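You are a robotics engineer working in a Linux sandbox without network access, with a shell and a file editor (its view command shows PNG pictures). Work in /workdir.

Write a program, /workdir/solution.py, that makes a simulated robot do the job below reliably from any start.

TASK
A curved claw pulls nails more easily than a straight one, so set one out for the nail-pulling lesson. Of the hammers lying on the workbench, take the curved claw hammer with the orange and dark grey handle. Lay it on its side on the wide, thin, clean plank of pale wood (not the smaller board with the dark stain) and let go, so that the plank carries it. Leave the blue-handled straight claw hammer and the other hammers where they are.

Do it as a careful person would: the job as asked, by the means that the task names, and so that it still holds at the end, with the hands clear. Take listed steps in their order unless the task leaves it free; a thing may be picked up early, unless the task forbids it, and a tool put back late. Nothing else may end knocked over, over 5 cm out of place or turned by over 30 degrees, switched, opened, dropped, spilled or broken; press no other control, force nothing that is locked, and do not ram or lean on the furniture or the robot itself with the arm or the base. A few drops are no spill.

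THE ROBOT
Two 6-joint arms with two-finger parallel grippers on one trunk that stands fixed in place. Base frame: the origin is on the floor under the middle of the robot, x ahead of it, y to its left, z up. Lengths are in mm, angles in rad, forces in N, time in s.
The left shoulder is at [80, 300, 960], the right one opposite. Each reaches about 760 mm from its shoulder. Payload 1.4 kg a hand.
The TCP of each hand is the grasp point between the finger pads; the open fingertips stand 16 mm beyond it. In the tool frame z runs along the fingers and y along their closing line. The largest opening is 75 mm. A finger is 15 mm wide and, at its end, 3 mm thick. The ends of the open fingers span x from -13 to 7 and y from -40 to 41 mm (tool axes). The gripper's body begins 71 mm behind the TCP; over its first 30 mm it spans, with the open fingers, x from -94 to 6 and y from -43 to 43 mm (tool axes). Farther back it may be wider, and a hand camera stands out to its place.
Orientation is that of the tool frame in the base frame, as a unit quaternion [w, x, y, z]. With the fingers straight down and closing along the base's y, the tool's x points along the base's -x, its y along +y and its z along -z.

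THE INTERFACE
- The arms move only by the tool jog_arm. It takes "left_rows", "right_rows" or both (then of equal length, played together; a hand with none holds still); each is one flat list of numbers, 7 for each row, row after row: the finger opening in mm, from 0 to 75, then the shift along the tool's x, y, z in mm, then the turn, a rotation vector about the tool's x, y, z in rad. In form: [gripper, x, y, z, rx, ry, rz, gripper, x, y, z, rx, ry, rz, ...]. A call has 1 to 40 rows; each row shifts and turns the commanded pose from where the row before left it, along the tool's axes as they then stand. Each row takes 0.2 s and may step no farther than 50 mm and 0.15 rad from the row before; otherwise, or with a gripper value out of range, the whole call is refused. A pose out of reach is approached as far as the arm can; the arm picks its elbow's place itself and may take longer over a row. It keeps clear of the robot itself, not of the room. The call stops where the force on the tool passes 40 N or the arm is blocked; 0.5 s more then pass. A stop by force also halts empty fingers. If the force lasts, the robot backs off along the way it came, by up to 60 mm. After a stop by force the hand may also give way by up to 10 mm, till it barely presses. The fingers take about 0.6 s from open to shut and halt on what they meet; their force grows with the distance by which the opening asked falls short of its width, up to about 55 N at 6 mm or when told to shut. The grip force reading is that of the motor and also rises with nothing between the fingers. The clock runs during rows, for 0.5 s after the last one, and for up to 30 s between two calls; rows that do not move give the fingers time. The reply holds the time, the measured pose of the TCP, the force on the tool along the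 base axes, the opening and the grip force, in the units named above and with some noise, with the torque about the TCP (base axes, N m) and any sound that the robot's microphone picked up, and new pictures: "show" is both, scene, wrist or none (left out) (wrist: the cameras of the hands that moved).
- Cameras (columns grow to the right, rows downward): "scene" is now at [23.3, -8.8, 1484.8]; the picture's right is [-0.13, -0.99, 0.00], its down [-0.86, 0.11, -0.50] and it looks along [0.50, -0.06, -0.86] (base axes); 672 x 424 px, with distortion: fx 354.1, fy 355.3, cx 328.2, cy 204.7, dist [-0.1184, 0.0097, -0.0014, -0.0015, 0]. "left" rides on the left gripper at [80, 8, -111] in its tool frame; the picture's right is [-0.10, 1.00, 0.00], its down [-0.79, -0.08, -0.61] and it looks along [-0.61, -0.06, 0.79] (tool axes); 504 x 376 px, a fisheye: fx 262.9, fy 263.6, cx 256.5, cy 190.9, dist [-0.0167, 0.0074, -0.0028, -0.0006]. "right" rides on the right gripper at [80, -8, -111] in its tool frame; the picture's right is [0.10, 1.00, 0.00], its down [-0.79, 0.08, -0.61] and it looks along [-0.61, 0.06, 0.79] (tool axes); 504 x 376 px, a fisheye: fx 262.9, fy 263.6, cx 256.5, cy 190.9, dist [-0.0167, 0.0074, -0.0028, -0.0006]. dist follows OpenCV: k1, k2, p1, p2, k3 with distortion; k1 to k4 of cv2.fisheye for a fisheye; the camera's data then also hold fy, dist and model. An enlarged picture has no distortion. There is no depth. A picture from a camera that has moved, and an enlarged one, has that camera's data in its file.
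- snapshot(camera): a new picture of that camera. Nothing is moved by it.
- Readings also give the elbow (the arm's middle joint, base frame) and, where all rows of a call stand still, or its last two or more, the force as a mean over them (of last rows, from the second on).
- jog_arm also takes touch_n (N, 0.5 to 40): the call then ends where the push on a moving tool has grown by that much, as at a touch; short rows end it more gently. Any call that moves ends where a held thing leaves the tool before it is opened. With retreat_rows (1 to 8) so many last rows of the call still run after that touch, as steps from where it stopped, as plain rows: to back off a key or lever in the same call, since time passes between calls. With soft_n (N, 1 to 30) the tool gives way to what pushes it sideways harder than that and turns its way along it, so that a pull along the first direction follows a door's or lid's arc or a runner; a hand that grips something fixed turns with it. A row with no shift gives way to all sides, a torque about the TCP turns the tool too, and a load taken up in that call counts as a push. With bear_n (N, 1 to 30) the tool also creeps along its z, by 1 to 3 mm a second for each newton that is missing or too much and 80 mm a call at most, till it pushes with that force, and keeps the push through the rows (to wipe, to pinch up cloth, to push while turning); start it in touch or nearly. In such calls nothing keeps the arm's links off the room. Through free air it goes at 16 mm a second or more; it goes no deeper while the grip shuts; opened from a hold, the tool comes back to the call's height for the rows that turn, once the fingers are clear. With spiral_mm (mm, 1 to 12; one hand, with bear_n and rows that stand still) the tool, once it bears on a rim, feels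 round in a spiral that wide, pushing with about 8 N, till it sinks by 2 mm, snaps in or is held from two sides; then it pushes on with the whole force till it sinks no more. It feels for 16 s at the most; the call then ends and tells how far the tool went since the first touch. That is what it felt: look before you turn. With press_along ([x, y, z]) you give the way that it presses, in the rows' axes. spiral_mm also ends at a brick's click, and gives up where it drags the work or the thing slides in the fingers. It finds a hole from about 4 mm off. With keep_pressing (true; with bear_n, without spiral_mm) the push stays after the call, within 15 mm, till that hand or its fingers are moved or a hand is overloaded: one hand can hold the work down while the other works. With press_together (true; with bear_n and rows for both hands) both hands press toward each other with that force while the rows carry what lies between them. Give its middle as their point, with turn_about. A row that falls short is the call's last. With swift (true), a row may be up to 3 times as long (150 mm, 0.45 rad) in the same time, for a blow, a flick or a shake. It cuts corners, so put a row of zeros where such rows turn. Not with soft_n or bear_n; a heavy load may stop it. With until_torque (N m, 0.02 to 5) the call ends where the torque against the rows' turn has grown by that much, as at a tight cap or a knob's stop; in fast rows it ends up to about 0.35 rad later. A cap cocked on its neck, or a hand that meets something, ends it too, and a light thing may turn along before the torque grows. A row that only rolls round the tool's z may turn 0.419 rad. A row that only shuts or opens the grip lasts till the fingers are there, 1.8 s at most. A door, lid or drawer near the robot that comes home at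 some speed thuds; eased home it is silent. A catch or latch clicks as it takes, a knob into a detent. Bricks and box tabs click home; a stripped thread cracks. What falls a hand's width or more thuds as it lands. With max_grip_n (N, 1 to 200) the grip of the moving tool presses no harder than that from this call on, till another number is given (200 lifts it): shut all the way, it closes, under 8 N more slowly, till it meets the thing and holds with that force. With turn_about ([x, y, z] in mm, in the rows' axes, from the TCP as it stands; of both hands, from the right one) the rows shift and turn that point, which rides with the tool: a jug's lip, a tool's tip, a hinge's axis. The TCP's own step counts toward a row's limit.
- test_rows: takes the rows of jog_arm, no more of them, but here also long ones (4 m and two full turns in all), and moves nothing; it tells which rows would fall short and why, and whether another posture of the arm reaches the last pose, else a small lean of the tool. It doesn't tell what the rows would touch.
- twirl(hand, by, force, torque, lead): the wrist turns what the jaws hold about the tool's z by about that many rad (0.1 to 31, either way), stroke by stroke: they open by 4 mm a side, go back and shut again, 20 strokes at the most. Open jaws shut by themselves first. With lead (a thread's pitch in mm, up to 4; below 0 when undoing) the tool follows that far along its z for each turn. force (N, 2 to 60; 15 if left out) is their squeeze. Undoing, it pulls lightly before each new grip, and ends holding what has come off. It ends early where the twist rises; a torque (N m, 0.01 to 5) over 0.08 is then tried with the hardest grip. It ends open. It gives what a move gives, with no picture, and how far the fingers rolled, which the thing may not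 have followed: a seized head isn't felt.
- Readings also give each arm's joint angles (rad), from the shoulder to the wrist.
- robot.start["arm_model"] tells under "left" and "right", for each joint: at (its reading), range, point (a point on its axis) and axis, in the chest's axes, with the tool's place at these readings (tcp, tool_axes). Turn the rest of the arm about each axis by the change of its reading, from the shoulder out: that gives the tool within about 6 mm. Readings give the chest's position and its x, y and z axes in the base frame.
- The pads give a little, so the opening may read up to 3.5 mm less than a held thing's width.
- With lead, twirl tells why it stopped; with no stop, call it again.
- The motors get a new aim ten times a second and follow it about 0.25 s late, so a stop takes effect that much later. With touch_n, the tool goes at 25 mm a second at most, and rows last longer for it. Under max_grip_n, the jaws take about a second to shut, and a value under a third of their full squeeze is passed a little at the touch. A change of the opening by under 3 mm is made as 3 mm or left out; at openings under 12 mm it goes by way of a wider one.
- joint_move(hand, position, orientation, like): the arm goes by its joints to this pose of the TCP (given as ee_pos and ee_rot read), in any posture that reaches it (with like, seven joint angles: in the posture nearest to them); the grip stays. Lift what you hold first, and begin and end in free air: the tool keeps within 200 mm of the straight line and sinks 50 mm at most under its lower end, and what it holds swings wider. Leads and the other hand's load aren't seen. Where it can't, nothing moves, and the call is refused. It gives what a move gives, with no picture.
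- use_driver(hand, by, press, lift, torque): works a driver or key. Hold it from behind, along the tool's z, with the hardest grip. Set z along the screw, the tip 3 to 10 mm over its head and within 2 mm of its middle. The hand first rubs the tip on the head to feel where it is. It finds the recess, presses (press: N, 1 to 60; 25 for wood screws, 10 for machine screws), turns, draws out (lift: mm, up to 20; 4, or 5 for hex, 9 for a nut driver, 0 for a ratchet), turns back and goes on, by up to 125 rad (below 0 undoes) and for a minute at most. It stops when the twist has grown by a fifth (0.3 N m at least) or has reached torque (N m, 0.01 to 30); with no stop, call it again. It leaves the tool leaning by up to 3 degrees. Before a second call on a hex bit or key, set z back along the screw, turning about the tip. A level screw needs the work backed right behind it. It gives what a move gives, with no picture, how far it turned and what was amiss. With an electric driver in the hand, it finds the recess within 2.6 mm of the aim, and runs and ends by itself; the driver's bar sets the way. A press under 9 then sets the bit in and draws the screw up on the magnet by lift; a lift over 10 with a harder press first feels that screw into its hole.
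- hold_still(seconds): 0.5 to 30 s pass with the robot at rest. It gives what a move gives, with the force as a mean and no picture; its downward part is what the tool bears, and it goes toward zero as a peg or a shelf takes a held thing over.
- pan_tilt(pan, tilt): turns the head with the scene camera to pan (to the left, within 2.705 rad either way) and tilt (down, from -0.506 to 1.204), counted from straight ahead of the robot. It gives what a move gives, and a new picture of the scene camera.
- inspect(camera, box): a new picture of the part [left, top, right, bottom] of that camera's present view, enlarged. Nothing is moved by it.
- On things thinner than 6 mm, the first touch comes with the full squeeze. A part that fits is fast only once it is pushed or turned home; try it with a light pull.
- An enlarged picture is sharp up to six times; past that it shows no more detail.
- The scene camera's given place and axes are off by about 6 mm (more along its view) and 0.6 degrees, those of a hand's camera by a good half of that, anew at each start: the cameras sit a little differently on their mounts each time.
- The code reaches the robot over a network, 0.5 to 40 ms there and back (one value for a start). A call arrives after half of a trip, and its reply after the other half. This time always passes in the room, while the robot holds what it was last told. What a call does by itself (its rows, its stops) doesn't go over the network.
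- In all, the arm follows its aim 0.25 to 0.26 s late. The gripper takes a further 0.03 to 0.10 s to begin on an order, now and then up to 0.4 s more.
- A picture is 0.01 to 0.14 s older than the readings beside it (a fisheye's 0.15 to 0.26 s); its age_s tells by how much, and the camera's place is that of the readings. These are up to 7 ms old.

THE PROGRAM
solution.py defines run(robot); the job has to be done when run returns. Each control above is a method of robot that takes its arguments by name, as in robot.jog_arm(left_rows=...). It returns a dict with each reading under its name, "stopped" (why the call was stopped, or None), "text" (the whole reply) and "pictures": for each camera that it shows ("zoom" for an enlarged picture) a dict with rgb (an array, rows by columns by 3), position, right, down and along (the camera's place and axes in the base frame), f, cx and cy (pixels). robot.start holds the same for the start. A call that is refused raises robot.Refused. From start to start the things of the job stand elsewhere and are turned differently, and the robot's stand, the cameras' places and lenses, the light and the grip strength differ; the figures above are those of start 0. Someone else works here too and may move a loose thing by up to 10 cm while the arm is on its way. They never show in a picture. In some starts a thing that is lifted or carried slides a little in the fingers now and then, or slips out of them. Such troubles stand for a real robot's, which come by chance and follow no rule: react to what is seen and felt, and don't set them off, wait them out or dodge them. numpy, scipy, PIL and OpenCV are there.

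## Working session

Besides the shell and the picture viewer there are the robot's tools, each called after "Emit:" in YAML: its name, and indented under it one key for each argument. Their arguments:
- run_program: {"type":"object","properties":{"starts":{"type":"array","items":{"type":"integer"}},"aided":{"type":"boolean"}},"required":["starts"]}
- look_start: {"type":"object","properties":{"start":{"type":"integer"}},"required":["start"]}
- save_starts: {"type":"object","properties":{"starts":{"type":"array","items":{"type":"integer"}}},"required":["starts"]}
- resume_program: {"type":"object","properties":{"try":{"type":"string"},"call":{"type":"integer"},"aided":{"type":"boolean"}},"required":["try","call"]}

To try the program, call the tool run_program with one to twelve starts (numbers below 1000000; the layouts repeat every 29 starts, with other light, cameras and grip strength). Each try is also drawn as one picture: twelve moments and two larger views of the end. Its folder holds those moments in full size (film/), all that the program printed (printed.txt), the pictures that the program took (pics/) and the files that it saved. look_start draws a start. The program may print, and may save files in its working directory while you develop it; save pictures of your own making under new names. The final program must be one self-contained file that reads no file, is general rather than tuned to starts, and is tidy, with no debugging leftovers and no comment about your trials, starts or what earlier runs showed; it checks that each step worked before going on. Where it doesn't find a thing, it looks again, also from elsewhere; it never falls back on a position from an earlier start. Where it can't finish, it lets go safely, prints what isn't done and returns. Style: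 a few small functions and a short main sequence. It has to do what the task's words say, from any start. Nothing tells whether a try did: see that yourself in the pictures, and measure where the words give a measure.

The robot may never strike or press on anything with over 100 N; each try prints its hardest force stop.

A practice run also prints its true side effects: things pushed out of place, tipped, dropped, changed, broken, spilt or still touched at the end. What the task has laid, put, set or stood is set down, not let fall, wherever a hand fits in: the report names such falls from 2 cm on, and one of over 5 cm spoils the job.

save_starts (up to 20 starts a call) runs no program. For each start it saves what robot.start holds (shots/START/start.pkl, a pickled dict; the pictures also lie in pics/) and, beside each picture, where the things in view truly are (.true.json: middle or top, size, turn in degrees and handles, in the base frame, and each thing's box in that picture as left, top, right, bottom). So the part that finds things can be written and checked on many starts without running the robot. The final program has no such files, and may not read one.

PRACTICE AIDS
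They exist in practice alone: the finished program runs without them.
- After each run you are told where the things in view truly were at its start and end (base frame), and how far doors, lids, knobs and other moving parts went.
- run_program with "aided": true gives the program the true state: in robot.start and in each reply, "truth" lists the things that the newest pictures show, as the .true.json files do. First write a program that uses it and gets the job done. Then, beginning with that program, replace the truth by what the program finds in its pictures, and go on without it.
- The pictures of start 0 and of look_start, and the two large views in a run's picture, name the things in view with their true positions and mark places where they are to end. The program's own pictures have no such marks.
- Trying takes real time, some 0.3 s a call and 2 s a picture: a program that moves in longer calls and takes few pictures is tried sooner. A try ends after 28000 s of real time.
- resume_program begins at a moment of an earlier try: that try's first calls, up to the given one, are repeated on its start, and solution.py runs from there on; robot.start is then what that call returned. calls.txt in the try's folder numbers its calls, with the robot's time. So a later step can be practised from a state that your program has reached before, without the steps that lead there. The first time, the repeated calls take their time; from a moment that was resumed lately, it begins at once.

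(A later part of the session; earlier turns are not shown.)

```bash
cd /workdir; cat dev/sol.py
```

```text
"""Lay the claw hammer with the orange and grey handle on its side on the pale plank.

Lengths are in mm, angles in rad. A flat pose is (x, y, yaw) in the base frame. The hammer's
pose is that of its balance point, with the yaw pointing from the head along the handle.
A hand's pose is (x, y, z, yaw, tilt, lean): the fingers tilt from straight down toward the yaw,
and lean sideways from there.
"""
import cv2
import numpy as np
from scipy.spatial.transform import Rotation

BENCH = 880.0
PLANK_HALF = np.array([140.0, 90.0])
PLANK_THICK = 12.0

# The hammer, in its own frame.
COLLAR = -30.0                      # where the orange shaft leaves the head
HEAD = np.array([[-75, -55], [-75, 55], [-20, -60], [-20, 60]], float)
MIDDLE = np.array([[86.0, 0.0]])
SPINE = np.array([[a, 0.0] for a in range(-78, 253, 5)])
BODY_RADIUS = 17.0                  # circles of this radius about BODY cover the hammer
BODY = np.array([[a, 0] for a in range(-42, 240, 20)] + [[-63, b] for b in range(-45, 46, 15)]
                + [[-30, -48], [-30, 48]], float)
WEIGHT = 6.9                        # N

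# The arms.
UP = np.array([0.0, 0.0, 1.0])
UPPER_ARM, FOREARM, STRETCH = 264.0, 252.2, 511.0
STIFFNESS = (80e3, 80e3, 10e3, 10e3)    # N mm / rad: shoulder, elbow, wrist pitch, wrist yaw
TILTS = np.radians([12, 18, 24, 30, 36, 41])    # more would bring the hand camera to the bench
LEANS = np.array([0.0, -0.17, 0.17])            # a sideways lean adds reach when setting down
TIP = 17.0                          # height of the TCP when the fingertips touch
CARRY, HOVER = 40.0, 52.0           # heights of the laden and of the empty hand on their way
BACK = 24.0                         # a raised hand keeps this much nearer to its base, for reach
OPEN = 66.0
MAX_MOVES = 10
REGRASP = 30.0                      # a change of hands weighs as much as this overhang

# The grid on which pictures are laid flat.
CELL = 2.0
CORNER = np.array([200.0, -750.0])
GRID = CORNER + CELL * np.moveaxis(np.mgrid[:420, :750], 0, -1)
HEAD_AIMS = ((0.0, 0.85), (-0.35, 0.9), (0.35, 0.9), (0.0, 1.05), (0.0, 0.7))


# ---------------------------------------------------------------- plane geometry

def wrap(angle):
    return (angle + np.pi) % (2 * np.pi) - np.pi


def unit(v):
    return v / np.linalg.norm(v, axis=-1, keepdims=True)


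def lack(value, wanted):
    return np.maximum(wanted - value, 0)


def combos(*axes):
    return np.stack(np.meshgrid(*axes, indexing="ij"), -1).reshape(-1, len(axes))


def points_at(poses, local):
    """Where the local points of a thing lie, for one flat pose or many."""
    x, y, yaw = np.moveaxis(np.asarray(poses)[..., None], -2, 0)
    a, b = np.asarray(local, float).T
    cos, sin = np.cos(yaw), np.sin(yaw)
    return np.stack([x + a * cos - b * sin, y + a * sin + b * cos], -1)


def inset(plank, points):
    """How far the points lie inside the plank's edge; below 0 outside."""
    cos, sin = np.cos(plank[2]), np.sin(plank[2])
    return (PLANK_HALF - abs((points - plank[:2]) @ [[cos, -sin], [sin, cos]])).min(-1)


def margins(hammer, plank):
    """How far the hammer's head and its middle lie inside the plank's edge."""
    return [inset(plank, points_at(hammer, part)).min(-1) for part in (HEAD, MIDDLE)]


def level_under(pose, plank):
    return BENCH + PLANK_THICK * (inset(plank, pose[..., :2]) > 0)


def cells(image, points):
    """The values of a grid image at the points."""
    index = np.rint((points - CORNER) / CELL).astype(int)
    return image[index[..., 0].clip(0, image.shape[0] - 1), index[..., 1].clip(0, image.shape[1] - 1)]


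# ---------------------------------------------------------------- seeing

def project(picture, points):
    """The pixels at which a camera shows these points."""
    x, y, z = ((points - picture["position"]) @ picture[axis] for axis in ("right", "down", "along"))
    k = picture["dist"]
    if picture["model"] == "fisheye":
        radius = np.hypot(x, y) + 1e-9
        angle = np.arctan2(radius, z)
        scale = angle * np.polyval([*k[::-1], 1], angle ** 2) / radius
        u, v = x * scale, y * scale
    else:
        x, y = x / np.maximum(z, 1), y / np.maximum(z, 1)
        r2 = np.minimum(x * x + y * y, 3)
        scale = np.polyval([k[4], k[1], k[0], 1], r2)
        u = x * scale + 2 * k[2] * x * y + k[3] * (r2 + 2 * x * x)
        v = y * scale + 2 * k[3] * x * y + k[2] * (r2 + 2 * y * y)
    return np.stack([picture["f"] * u + picture["cx"], picture["fy"] * v + picture["cy"]], -1)


class TopView:
    """A picture laid flat at a height, its colours as log ratios to the wood around a place."""

    def __init__(self, picture, height, around=(570, 0), extent=(170, 380)):
        pixels = project(picture, np.dstack([GRID, np.full(GRID.shape[:2], height)])).astype(np.float32)
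        smooth = cv2.GaussianBlur(picture["rgb"].astype(np.float32), (0, 0), 0.7)
        rgb = cv2.remap(smooth, pixels, None, cv2.INTER_LINEAR)
        self.seen = rgb.max(-1) > 6
        red, green, blue = np.moveaxis(np.log(rgb + 4), -1, 0)
        near = (abs(GRID - around) < extent).all(-1)
        wood = near & (abs(red - blue - np.percentile((red - blue)[near], 75, method="lower")) < 0.17)
        self.light, self.red, self.yellow = (layer - np.median(layer[wood])
                                             for layer in ((red + green) / 2, red - green, green - blue))
        self.orange = (self.red + self.yellow + self.light / 2 > 0.58) & (self.yellow > 0.25)
        self.grey = (self.seen & (self.light < -0.25) & (self.red > -0.45)
                     & (self.yellow < -0.12) & (self.yellow > -0.62))


def find_hammer(view):
    """The pose of the orange shaft that runs on into a dark grey grip, or None."""
    mask = cv2.morphologyEx(view.orange.astype(np.uint8), cv2.MORPH_OPEN, np.ones((3, 3), np.uint8))
    count, labels, stats, _ = cv2.connectedComponentsWithStats(mask)
    grip = combos(np.arange(15, 100, 4), [-4, 0, 4])
    best, found = 0.65, None
    for label in range(1, count):
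        if not 900 < stats[label, cv2.CC_STAT_AREA] * CELL ** 2 < 8000:
            continue
        blob = GRID[labels == label]
        centre = blob.mean(0)
        spread, axes = np.linalg.eigh(np.cov(blob.T))
        if spread[1] < 4 * spread[0]:
            continue
        for axis in (axes[:, 1], -axes[:, 1]):
            collar, end = np.percentile((blob - centre) @ axis, [2, 98])
            yaw = np.arctan2(axis[1], axis[0])
            greyness = cells(view.grey, points_at([*(centre + end * axis), yaw], grip)).mean()
            if greyness > best:
                best, found = greyness, np.array([*(centre + (collar - CELL - COLLAR) * axis), yaw])
    return found


def plank_fit(view, poses, gap):
    """For each pose, the share of the plank's outline at which wood steps up to paler wood."""
    wood = view.seen & (abs(view.red) < 0.13) & (abs(view.yellow) < 0.15)
    light = np.where(wood, view.light, np.nan)
    ends, sides = combos([-1, 1], np.linspace(-0.8, 0.8, 9)), combos(np.linspace(-0.88, 0.88, 14), [-1, 1])
    rim = np.vstack([ends, sides])
    inner, outer = (cells(light, points_at(poses, rim * PLANK_HALF + way * gap * np.trunc(rim)))
                    for way in (-1, 1))
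    pale = inner > 0.02
    return np.nan_to_num(np.clip((inner - outer) / 0.25, -1, pale)).mean(-1)


def find_plank(view, around=(570, 20), extent=(250, 480)):
    """The pose around a place that fits the plank's outline best, and how well (1 at best)."""
    poses = combos(*(np.arange(middle - half, middle + half, 12) for middle, half in zip(around, extent)),
                   np.arange(0, np.pi, 0.105))
    steps = combos(*[np.arange(-4, 5)] * 3) * [1, 1, 0.009]
    best = poses[plank_fit(view, poses, 13).argmax()]
    for size, gap in ((3, 7), (1, 3)):
        poses = best + size * steps
        fit = plank_fit(view, poses, gap)
        best = poses[fit > fit.max() - 0.02].mean(0)
    return best, plank_fit(view, best, 6)


def distance_inside(mask):
    return CELL * cv2.distanceTransform(mask.astype(np.uint8), cv2.DIST_L2, 5)


def cover_of(hammer):
    """The cells that the hammer hides or shades."""
    distances = np.linalg.norm(GRID[:, :, None] - points_at(hammer, BODY), axis=-1)
    return distances.min(-1) < BODY_RADIUS + 22


def bare_wood(view, ours):
    """The cells of free bench, with ours among them. Pale labels and narrow gaps don't count."""
    red, yellow = (cv2.blur(layer, (5, 5)) for layer in (view.red, view.yellow))
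    bare = view.seen & (abs(red) < 0.09) & (yellow > -0.11) & (yellow < 0.055) & (view.light > -0.5)
    bare = cv2.medianBlur((bare | ours).astype(np.uint8), 7)
    return (cv2.morphologyEx(bare, cv2.MORPH_OPEN, np.ones((35, 35), np.uint8)) > 0) | ours


class Bench:
    """What a picture tells: the hammer, the plank, and the room that other things leave.

    What the hammer hides is taken from the earlier look, if there is one.
    """

    def __init__(self, picture, earlier=None):
        view = TopView(picture, BENCH + PLANK_THICK)
        self.plank, fit = find_plank(view)
        self.hammer = find_hammer(TopView(picture, BENCH + 20))
        self.complete = fit > 0.55 and self.hammer is not None
        if not self.complete:
            return
        hidden = cover_of(self.hammer)
        if level_under(self.hammer, self.plank) > BENCH:
            raised = find_hammer(TopView(picture, BENCH + PLANK_THICK + 17))
            self.hammer = self.hammer if raised is None else raised
        free = bare_wood(view, hidden | (inset(self.plank, GRID) > -12))
        labels = cv2.connectedComponents(free.astype(np.uint8))[1]
        self.top = labels == cells(labels, self.plank[:2])
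        if earlier is not None:
            self.top &= earlier.top | ~hidden | (inset(self.plank, GRID) > 0)
        front = GRID[np.argmax(self.top[:, abs(GRID[0, :, 1]) < 350].mean(1) > 0.7), 0, 0]
        self.footing = distance_inside(self.top)
        self.room = distance_inside(self.top | (GRID[..., 0] < front + 20))

    def clearance(self, poses):
        """The gap between a hammer at these poses and all other things but the plank."""
        return cells(self.room, points_at(poses, BODY)).min(-1) - BODY_RADIUS

    def carries_hammer(self):
        head, middle = margins(self.hammer, self.plank)
        return head > -20 and middle > 14 and self.clearance(self.hammer) > -6


def survey(robot, earlier):
    """Look over the bench, with the head aimed elsewhere until hammer and plank both show."""
    for pan, tilt in HEAD_AIMS:
        bench = Bench(robot.pan_tilt(pan=pan, tilt=tilt)["pictures"]["scene"], earlier)
        if bench.complete:
            return bench
    return None


# ---------------------------------------------------------------- the arms

def hand_axes(yaw, tilt, lean=0.0):
    """The tool's axes (as columns) for a hand's yaw, tilt and lean."""
    ahead = np.stack([np.cos(yaw), np.sin(yaw), np.zeros_like(yaw)], -1)
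    y = np.cos(lean) * np.cross(UP, ahead) + np.sin(lean) * UP
    z = np.sin(tilt) * ahead - np.cos(tilt) * np.cross(ahead, y)
    return np.stack([np.cross(y, z), y, z], -1)


class Linkage:
    """Where an arm's joints lie when its TCP is at this place with these axes."""

    def __init__(self, base, tcp, axes):
        self.tcp, self.axes = tcp, axes
        self.wrist = tcp - 44 * axes[..., 0] - 166.6 * axes[..., 2]
        out = unit((self.wrist - base) * [1, 1, 0])
        self.pitch_axis = np.cross(UP, out)
        self.yaw_axis = unit(np.cross(axes[..., 2], self.pitch_axis))
        self.link = np.cross(self.pitch_axis, self.yaw_axis)
        self.shoulder = base + 20 * out
        self.knuckle = self.wrist - 73.9 * self.link
        line = self.knuckle - self.shoulder
        self.span = np.linalg.norm(line, axis=-1, keepdims=True)
        along = (self.span ** 2 + UPPER_ARM ** 2 - FOREARM ** 2) / (2 * self.span)
        rise = np.sqrt(np.maximum(UPPER_ARM ** 2 - along ** 2, 0))
        self.elbow = self.shoulder + (along * line + rise * np.cross(line, self.pitch_axis)) / self.span

    def slack(self):
        """About how many mm the pose keeps from the limits of stretch, wrist bend and roll."""
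        bend = np.arccos((unit(self.knuckle - self.elbow) * self.link).sum(-1).clip(-1, 1))
        roll = np.arccos((-self.yaw_axis * self.axes[..., 0]).sum(-1).clip(-1, 1))
        return np.min([STRETCH - self.span[..., 0], 150 * (1.74 - bend), 150 * (1.95 - roll)], 0)

    def sag(self, weight):
        """The shift and the turn by which the soft joints give way to a weight at the TCP."""
        joints = ((self.shoulder, self.pitch_axis), (self.elbow, self.pitch_axis),
                  (self.knuckle, self.pitch_axis), (self.wrist, self.yaw_axis))
        shift, turn = np.zeros(3), np.zeros(3)
        for (point, axis), stiffness in zip(joints, STIFFNESS):
            lever = np.cross(axis, self.tcp - point)
            angle = -weight * lever[2] / stiffness
            shift, turn = shift + angle * lever, turn + angle * axis
        return shift, turn


class Arm:
    """One arm. It keeps track of the commanded pose, which the soft joints only come near.

    Flat poses are given in the head camera's figures; offset leads from those to the arm's own.
    """

    def __init__(self, robot, name, side):
        self.robot, self.name, self.side = robot, name, side
        self.base = np.array(robot.start["chest position"]) + [60, 300 * side, 0]
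        self.reply = robot.start
        self.opening, self.load, self.offset = OPEN, 0.0, np.zeros(3)
        self.resync()

    def reading(self, key):
        return np.array(self.reply[f"{self.name}_{key}"], float)

    def resync(self):
        """Take the hand as commanded to where it reads."""
        yaw, lean, pitch = Rotation.from_quat(np.roll(self.reading("ee_rot"), -1)).as_euler("ZXY")
        self.pose = np.array([*self.reading("ee_pos"), yaw, wrap(np.pi - pitch), lean])
        self.aim = self.aim_for(self.pose, self.load)

    def aim_for(self, pose, load):
        """The place and the axes to command, so that the hand sags to this pose under the load (N)."""
        axes = hand_axes(*pose[3:])
        shift, turn = Linkage(self.base, pose[:3], axes).sag(load)
        return pose[:3] - shift, Rotation.from_rotvec(-turn).as_matrix() @ axes

    def height(self):
        return self.reading("ee_pos")[2]

    def spot(self):
        """The flat pose at which the hand reads to be."""
        return np.array([*self.reading("ee_pos")[:2], self.pose[3]]) - self.offset

    def drawn_back(self, poses, by):
        """Flat poses or points, shifted toward this arm's base."""
        return poses + by * unit((self.base - poses) * [1, 1, 0])

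    def slack(self, poses, level, tilt, lean=0.0):
        """The reach to spare for working at flat poses on this level, and for hovering there."""
        poses = poses + self.offset
        axes = hand_axes(poses[..., 2], tilt, lean)
        tcp = poses * [1, 1, 0] + (level + TIP) * UP
        raised = self.drawn_back(tcp, BACK) + HOVER * UP
        return np.minimum(*(Linkage(self.base, point, axes).slack() for point in (tcp, raised)))

    def send(self, rows, **options):
        """Play the rows; False if the call ended early."""
        self.reply = self.robot.jog_arm(**{f"{self.name}_rows": np.ravel(rows).tolist()}, **options)
        early = self.reply["stopped"] or "out of reach" in self.reply["text"]
        if early:
            self.load *= self.holds()
            self.resync()
        return not early

    def glide(self, spot, height, tilt, lean=0.0, load=None, speed=110.0, **options):
        """Ease to a flat pose at a height, or as near as the arm gets, taking on a new load."""
        x, y, yaw = spot + self.offset
        nearer = self.drawn_back(np.array([x, y, height]), np.arange(0, 50, 2)[:, None])
        tcp = nearer[lack(Linkage(self.base, nearer, hand_axes(yaw, tilt, lean)).slack(), -1).argmin()]
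        start = np.array([*self.pose, self.load])
        end = np.array([*tcp, wrap(yaw), tilt, lean, self.load if load is None else load])
        way = end - start
        length = np.linalg.norm(way[:3]) + 180 * np.linalg.norm(way[3:6]) + 7 * abs(way[6])
        count = int(min(3 + np.ceil(length / speed / 0.2), 40))
        rows = []
        for share in (1 - np.cos(np.pi * np.arange(1, count + 1) / count)) / 2:
            state = start + share * way
            (place, frame), self.aim = self.aim, self.aim_for(state[:6], state[6])
            rows.append([self.opening, *(self.aim[0] - place) @ frame,
                         *Rotation.from_matrix(frame.T @ self.aim[1]).as_rotvec()])
        self.pose, self.load = end[:6], end[6]
        return self.send(rows, **options)

    def settle(self, spot, height):
        """Glide there, then make up for what the readings show that friction holds back."""
        goal = np.array([*spot, height])
        aim = goal.copy()
        for _ in range(4):
            arrived = self.glide(aim[:3], aim[3], *self.pose[4:], speed=45)
            miss = goal - [*self.spot(), self.height()]
            if not arrived or abs(miss).max() < 2:
                break
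            aim = goal + np.clip(aim + miss * [0.7, 0.7, 0, 1] - goal, -15, 15)

    def set_opening(self, opening, **options):
        self.opening = opening
        return self.send([[opening, 0, 0, 0, 0, 0, 0]] * 2, **options)

    def holds(self):
        return self.opening == 0 and 17 < self.reading("grip_width") < 38

    def park(self):
        """Out to the side, clear of the bench and of the head camera's view."""
        spot = np.array([225, 480 * self.side, 0.6 * self.side]) - self.offset
        for _ in range(3):
            self.glide(spot, BENCH + 130, 0.2, speed=140)
            self.resync()
            if np.linalg.norm(self.spot() - spot) < 10:
                break


# ---------------------------------------------------------------- planning

def route(arm, bench, start, end):
    """Flat poses that get the lifted hammer clear of other things and past them to the end, or None."""
    first, last = arm.drawn_back(start, BACK), arm.drawn_back(end, BACK / 2)
    for detour in (0, 40, 80):
        bend = arm.drawn_back((first + last) / 2, detour)
        path = np.vstack([np.linspace(first, bend, 15), np.linspace(bend, last, 15)])
        clear = (bench.clearance(path) > 0) & (cells(bench.footing, path[:, :2]) > 30)
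        if clear[min(clear.argmax(), 8):].all():
            return [first, bend, last] if detour else [first, last]
    return None


def plank_spots(bench):
    """Poses in which the plank carries the hammer, and their costs: little should hang over."""
    local = combos(np.arange(-90, 91, 5), np.arange(-60, 61, 5), np.radians(np.arange(0, 360, 5)))
    spots = np.column_stack([points_at(bench.plank, local[:, :2]), wrap(local[:, 2] + bench.plank[2])])
    head, middle = margins(spots, bench.plank)
    fits = (head > -3) & (middle > 25)
    spots, head, middle = spots[fits], head[fits], middle[fits]
    overhang = 5 * (inset(bench.plank, points_at(spots, SPINE)) < 0).sum(-1)
    gap = bench.clearance(spots)
    cost = (overhang + 3 * lack(head, 20) + 0.7 * lack(middle, 80) + 2 * lack(middle, 45)
            + 5 * lack(gap, 18))
    return spots[gap > 0], cost[gap > 0]


def bench_spots(bench):
    """Poses on the bare bench at which the hammer can change hands, and their costs."""
    spots = combos(np.arange(340, 660, 15), np.arange(-300, 301, 15), np.radians(np.arange(-100, 101, 10)))
    body = points_at(spots, BODY)
    gap = np.minimum(cells(bench.footing, body), -inset(bench.plank, body)).min(-1) - BODY_RADIUS
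    way = np.linalg.norm((spots - bench.hammer) * [1, 1, 150], axis=-1)
    cost = REGRASP + 1.5 * lack(gap, 35) + 0.03 * way
    return spots[gap > 14], cost[gap > 14]


def strain(slack, wanted=15):
    """The cost of working close to an arm's limits."""
    return np.where(slack > 0, 18 * lack(slack, wanted) / wanted, np.inf)


def laying_costs(arm, spots, level, tilt):
    """The cost of laying the hammer at the spots, for each of the leans."""
    return np.array([strain(arm.slack(spots, level, tilt, lean)) + 220 * abs(lean) for lean in LEANS])


def grips_for(arms, bench):
    """The ways to take the hammer where it lies, as (arm, tilt, cost)."""
    level = level_under(bench.hammer, bench.plank)
    grips = [(arm, tilt, strain(arm.slack(bench.hammer, level, tilt), 30) + 15 * tilt ** 2)
             for arm in arms for tilt in TILTS]
    return [grip for grip in grips if np.isfinite(grip[2])]


def cheapest(arm, bench, start, spots, costs):
    """The cost and the pose of the cheapest spot to which a route leads."""
    for index in np.argsort(costs)[:150]:
        if np.isfinite(costs[index]) and route(arm, bench, start, spots[index]):
            return costs[index], spots[index]
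    return np.inf, None


def plan(arms, bench, grips):
    """The next move as (arm, tilt, target), or None.

    One of the grips lays the hammer on the plank, or, where another arm or tilt does that much
    better, on the bench within the reach of that one.
    """
    finals, final_costs = plank_spots(bench)
    totals = {(arm, tilt): final_costs + laying_costs(arm, finals, BENCH + PLANK_THICK, tilt).min(0)
              for arm in arms for tilt in TILTS}
    moves = [(np.inf, None)]
    for arm, tilt, extra in grips:
        cost, spot = cheapest(arm, bench, bench.hammer, finals, totals[arm, tilt])
        moves.append((cost + extra, (arm, tilt, spot)))

    stops, stop_costs = bench_spots(bench)
    for (taker, next_tilt), costs in totals.items():
        if costs.min(initial=np.inf) + REGRASP >= min(move[0] for move in moves):
            continue
        taking = stop_costs + strain(taker.slack(stops, BENCH, next_tilt) - 25) + 15 * next_tilt ** 2
        for arm, tilt, extra in grips:
            cost, stop = cheapest(arm, bench, bench.hammer, stops, taking + strain(arm.slack(stops, BENCH, tilt)))
            if stop is not None:
                moves.append((extra + cost + cheapest(taker, bench, stop, finals, costs)[0], (arm, tilt, stop)))
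    return min(moves, key=lambda move: move[0])[1]


# ---------------------------------------------------------------- handling

def line_up(arm, picture, hammer, level, trust):
    """Set the arm's offset by its camera's picture; False if that shows no hammer near there.

    Lengths along the handle depend on the level of the wood; they count by the trust in it.
    """
    seen = find_hammer(TopView(picture, level + 24, hammer[:2], 130))
    if seen is None:
        return False
    axis = np.array([np.cos(seen[2]), np.sin(seen[2])])
    shift, turn = (seen - hammer)[:2], wrap(seen[2] - hammer[2])
    if np.linalg.norm(shift) > 50 or abs(turn) > 0.3:
        return False
    arm.offset = np.array([*(shift - (1 - trust) * (shift @ axis) * axis), turn])
    return True


def take(arm, bench, tilt):
    """Grip the hammer at its balance point, the fingertips just off the wood.

    Gives the tilt, which grows if the reach calls for that, or None if the hammer isn't held.
    """
    hammer, level = bench.hammer, level_under(bench.hammer, bench.plank)
    arm.offset = np.zeros(3)
    for back, height in ((BACK, HOVER), (BACK / 3, 33)):
        arm.glide(arm.drawn_back(hammer, back), level + TIP + height, tilt, show="wrist")
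        picture = arm.reply["pictures"][arm.name]
        if not line_up(arm, picture, hammer, level, 0.5):
            print("The hammer isn't where it was seen.")
            return None
        tilt = min(TILTS[TILTS >= tilt], key=lambda tilt: lack(arm.slack(hammer, level, tilt), 6))
    arm.glide(hammer, level + TIP + 22, tilt)
    arm.glide(hammer, level + TIP - 24, tilt, speed=35)
    contact = arm.height()
    if contact > level + TIP + 18:
        print("The fingers came down on something.")
        return None
    line_up(arm, picture, hammer, contact - TIP, 1.0)
    arm.glide(hammer, contact + 12, tilt, speed=50)
    arm.settle(hammer, contact + 4.5)
    arm.set_opening(0)
    if not arm.holds():
        print("The fingers missed the handle.")
        return None
    return tilt


def moved_plank(arm, plank):
    """The plank's pose in the head camera's newest picture, if it lies elsewhere now."""
    view = TopView(arm.reply["pictures"]["scene"], BENCH + PLANK_THICK)
    pose, fit = find_plank(view, plank[:2], (120, 120))
    return pose if fit > max(0.4, plank_fit(view, plank, 6) + 0.15) else None


def carry(arms, arm, bench, tilt, height):
    """Take the hammer at this height to the best place for it, anew if the plank has been moved.

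    Gives the pose for laying it down: where it is, if it can't go on.
    """
    for _ in range(4):
        move = plan(arms, bench, [(arm, tilt, 0)]) if arm.holds() else None
        if move is None:
            break
        target = move[2]
        lean = LEANS[laying_costs(arm, target, level_under(target, bench.plank), tilt).argmin()]
        *way, last = route(arm, bench, bench.hammer, target)
        if not (all(arm.glide(pose, height, tilt, speed=70) for pose in way)
                and arm.glide(last, height, tilt, lean, speed=70, show="scene")):
            break
        plank = moved_plank(arm, bench.plank)
        if plank is None:
            return target
        print("The plank has been moved.")
        bench.plank, bench.hammer = plank, last
    return arm.spot()


def lay_down(arm, spot, height):
    """Lower the hammer until the wood has taken over its weight. True if it was held till then."""
    if arm.holds():
        arm.settle(spot, height + 14)
    for sink, load in ((14, None), (10, 0.0)):
        if arm.holds():
            x, y, z, yaw, tilt, lean = arm.pose
            arm.glide([x, y, yaw] - arm.offset, z - sink, tilt, lean, load=load, speed=35)
    if not arm.holds():
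        print("The hammer slipped out of the fingers.")
    return arm.holds()


def withdraw(arm):
    """Open the fingers, rise from between the things and park."""
    if arm.opening != OPEN:
        arm.set_opening(OPEN)
    height = BENCH + PLANK_THICK + TIP + HOVER
    arm.glide(arm.drawn_back(arm.spot(), BACK), height, *arm.pose[4:], load=0.0, speed=60)
    arm.park()


def move_hammer(arms, bench, arm, tilt):
    """One pick and place, after which the hand is empty and parked. True if all went well."""
    tilt, laid = take(arm, bench, tilt), False
    if tilt is not None:
        above_wood = arm.height() - level_under(bench.hammer, bench.plank)
        arm.glide(bench.hammer, arm.height() + 6, tilt, load=WEIGHT, speed=50)
        spot = carry(arms, arm, bench, tilt, BENCH + above_wood + CARRY)
        laid = lay_down(arm, spot, level_under(spot, bench.plank) + above_wood)
    withdraw(arm)
    return laid


def run(robot):
    arms = [Arm(robot, "left", 1), Arm(robot, "right", -1)]
    for arm in arms:
        arm.park()
    bench, laid = None, False
    for moves_left in range(MAX_MOVES, -1, -1):
        bench = survey(robot, bench)
        if bench is None:
            print("Not done: the hammer or the plank can't be found.")
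            return
        if laid and bench.carries_hammer():
            break
        move = plan(arms, bench, grips_for(arms, bench))
        if move is None or not moves_left:
            break
        laid = move_hammer(arms, bench, *move[:2])
    print("Done: the hammer lies on the plank." if bench.carries_hammer()
          else "Not done: the hammer can't be brought onto the plank.")
```

```bash
cd /workdir; cat dev/logger.py; cat dev/ev.py; ls; ls runs 2>/dev/null | head
```

```text
# ---- development logger
import pickle as _pk
np.set_printoptions(precision=1, suppress=True, linewidth=220)
_LOG = []
_out = open('log.txt', 'w')
def _p(*a):
    print(*a, file=_out, flush=True)
def _truth(r):
    d = {x['name'][:4]: x for x in r.get('truth', [])}
    o = ''
    if 'oran' in d:
        h = d['oran']; y = np.radians(h['yaw'] + 90)
        o += f" H {np.array(h['centre'][:2]) - 86.5 * np.array([np.cos(y), np.sin(y)])} z{h['centre'][2]:.0f} yaw {h['yaw'] + 90:.0f} tilt {h['tilt']} foot {h['foot_top_z'][0]:.0f}"
    if 'thin' in d:
        h = d['thin']; o += f" P {h['centre'][:2]} {h['yaw']:.0f}"
    return o
_send = Arm.send
def _lsend(self, rows, **o):
    want = self.pose.copy(); load = self.load
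    if self.opening == 0 and 'show' not in o: o['show'] = 'wrist'
    ok = _send(self, rows, **o)
    r = self.reply
    R = Rotation.from_quat(np.roll(self.reading('ee_rot'), -1)).as_matrix()
    _p(f"{r['clock']:5.1f} {self.name[0]} to {want[:3]} {np.degrees(want[3:])} L{load:.0f} err {self.reading('ee_pos') - want[:3]} {np.degrees(Rotation.from_matrix(R @ hand_axes(*want[3:]).T).as_rotvec())} Fz {self.reading('force')[2]} w {self.reading('grip_width')}", (r['stopped'] or ''), _truth(r) if r['pictures'] else '', [l[:150] for l in r['text'].split('\n') if 'sound' in l or 'heard' in l or 'short' in l] or '')
    _LOG.append((self.name, want, load, r))
    return ok
Arm.send = _lsend
def _wrap(name, fmt):
    f = globals()[name]
    def g(*a, **k):
        v = f(*a, **k); _p('   ', name, fmt(v, *a)); return v
    globals()[name] = g
_d = lambda p: None if p is None else p * [1, 1, 57.3]
_wrap('survey', lambda b, *r: b and f"hammer {_d(b.hammer)} plank {_d(b.plank)} margins {np.array(margins(b.hammer, b.plank))} gap {b.clearance(b.hammer):.0f}")
_wrap('plan', lambda m, *a: m and f"{m[0].name} {np.degrees(m[1]):.0f} {_d(m[2])} margins {np.array(margins(m[2], a[1].plank))} gap {a[1].clearance(m[2]):.0f}")
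_wrap('line_up', lambda ok, arm, pic, h, lev, t: f'{ok} {_d(arm.offset)} level {lev:.1f}')
_wrap('find_plank', lambda v, *a: f"{_d(v[0])} fit {v[1]:.2f}")
_run = run
def run(robot):
    _p('start', _truth(robot.start))
    pt = robot.pan_tilt
    def pan_tilt(**k):
        r = pt(**k); _LOG.append(('scene', None, 0, r)); _p(f"{r['clock']:5.1f} look", _truth(r)); return r
    robot.pan_tilt = pan_tilt
    try:
        _run(robot)
    finally:
        _pk.dump(_LOG, open('log.pkl', 'wb'))
import sys,pickle,glob,re; sys.path.insert(0,'dev')
from sol import *
np.set_printoptions(precision=0, suppress=True, linewidth=200)
for d in sorted(glob.glob(f'runs/{sys.argv[1]}_start*'),key=lambda s:int(s.split('start')[1])):
    L=pickle.load(open(d+'/log.pkl','rb')); txt=open(d+'/log.txt').read()
    t={x['name'][:4]:x for x in L[-1][3].get('truth',[])}
    o=d[5:]
    if 'oran' in t and 'thin' in t:
        h=t['oran']; y=np.radians(h['yaw']+90); H=np.array([*(np.array(h['centre'][:2])-86.5*np.array([np.cos(y),np.sin(y)])),y])
        P=np.array(t['thin']['centre'][:2]+[np.radians(t['thin']['yaw'])])
        o+=f" true {np.array(margins(H,P))} z{h['centre'][2]:.0f} t{h['tilt']}"
    last=lambda k:re.findall(k+r'.*margins (.*)',txt)[-1]
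    o+=f" | seen {last('survey')} | plan {last('plan ')} |"
    prev=None
    for n,w,l,r in L:
        if n!='scene':
            g=r[n+'_grip_width']
            if prev is not None and prev>60 and g<40: o+=f' {n[0]}{g}'
            prev=g
    zs=[(x['centre'][2],x['tilt']) for n,w,l,r in L for x in r.get('truth',[]) if x['name'][:4]=='oran']
    if zs: o+=f" zmax {max(z for z,_ in zs):.0f} tilt {min(z for _,z in zs)}..{max(z for _,z in zs)}"
    o+=f" {L[-1][3]['clock']:.0f}s"+(' SHORT' if 'out of reach' in txt else '')+(' STOP' if 'stopped' in txt else '')+(' LOOKFAIL' if 'line_up False' in txt else '')
    print(o)
dev
pics
runs
shots
solution.py
start0
003_start0
004_start0
005_start0
006_start0
009_start1
009_start5
010_start1
010_start11
010_start2
010_start26
```

```bash
cd /workdir; cat dev/sol.py dev/logger.py > solution.py; python3 -c "import ast;ast.parse(open('solution.py').read())"; cp dev/sol.py dev/sol_v5.py
```

```text
(no output)
```

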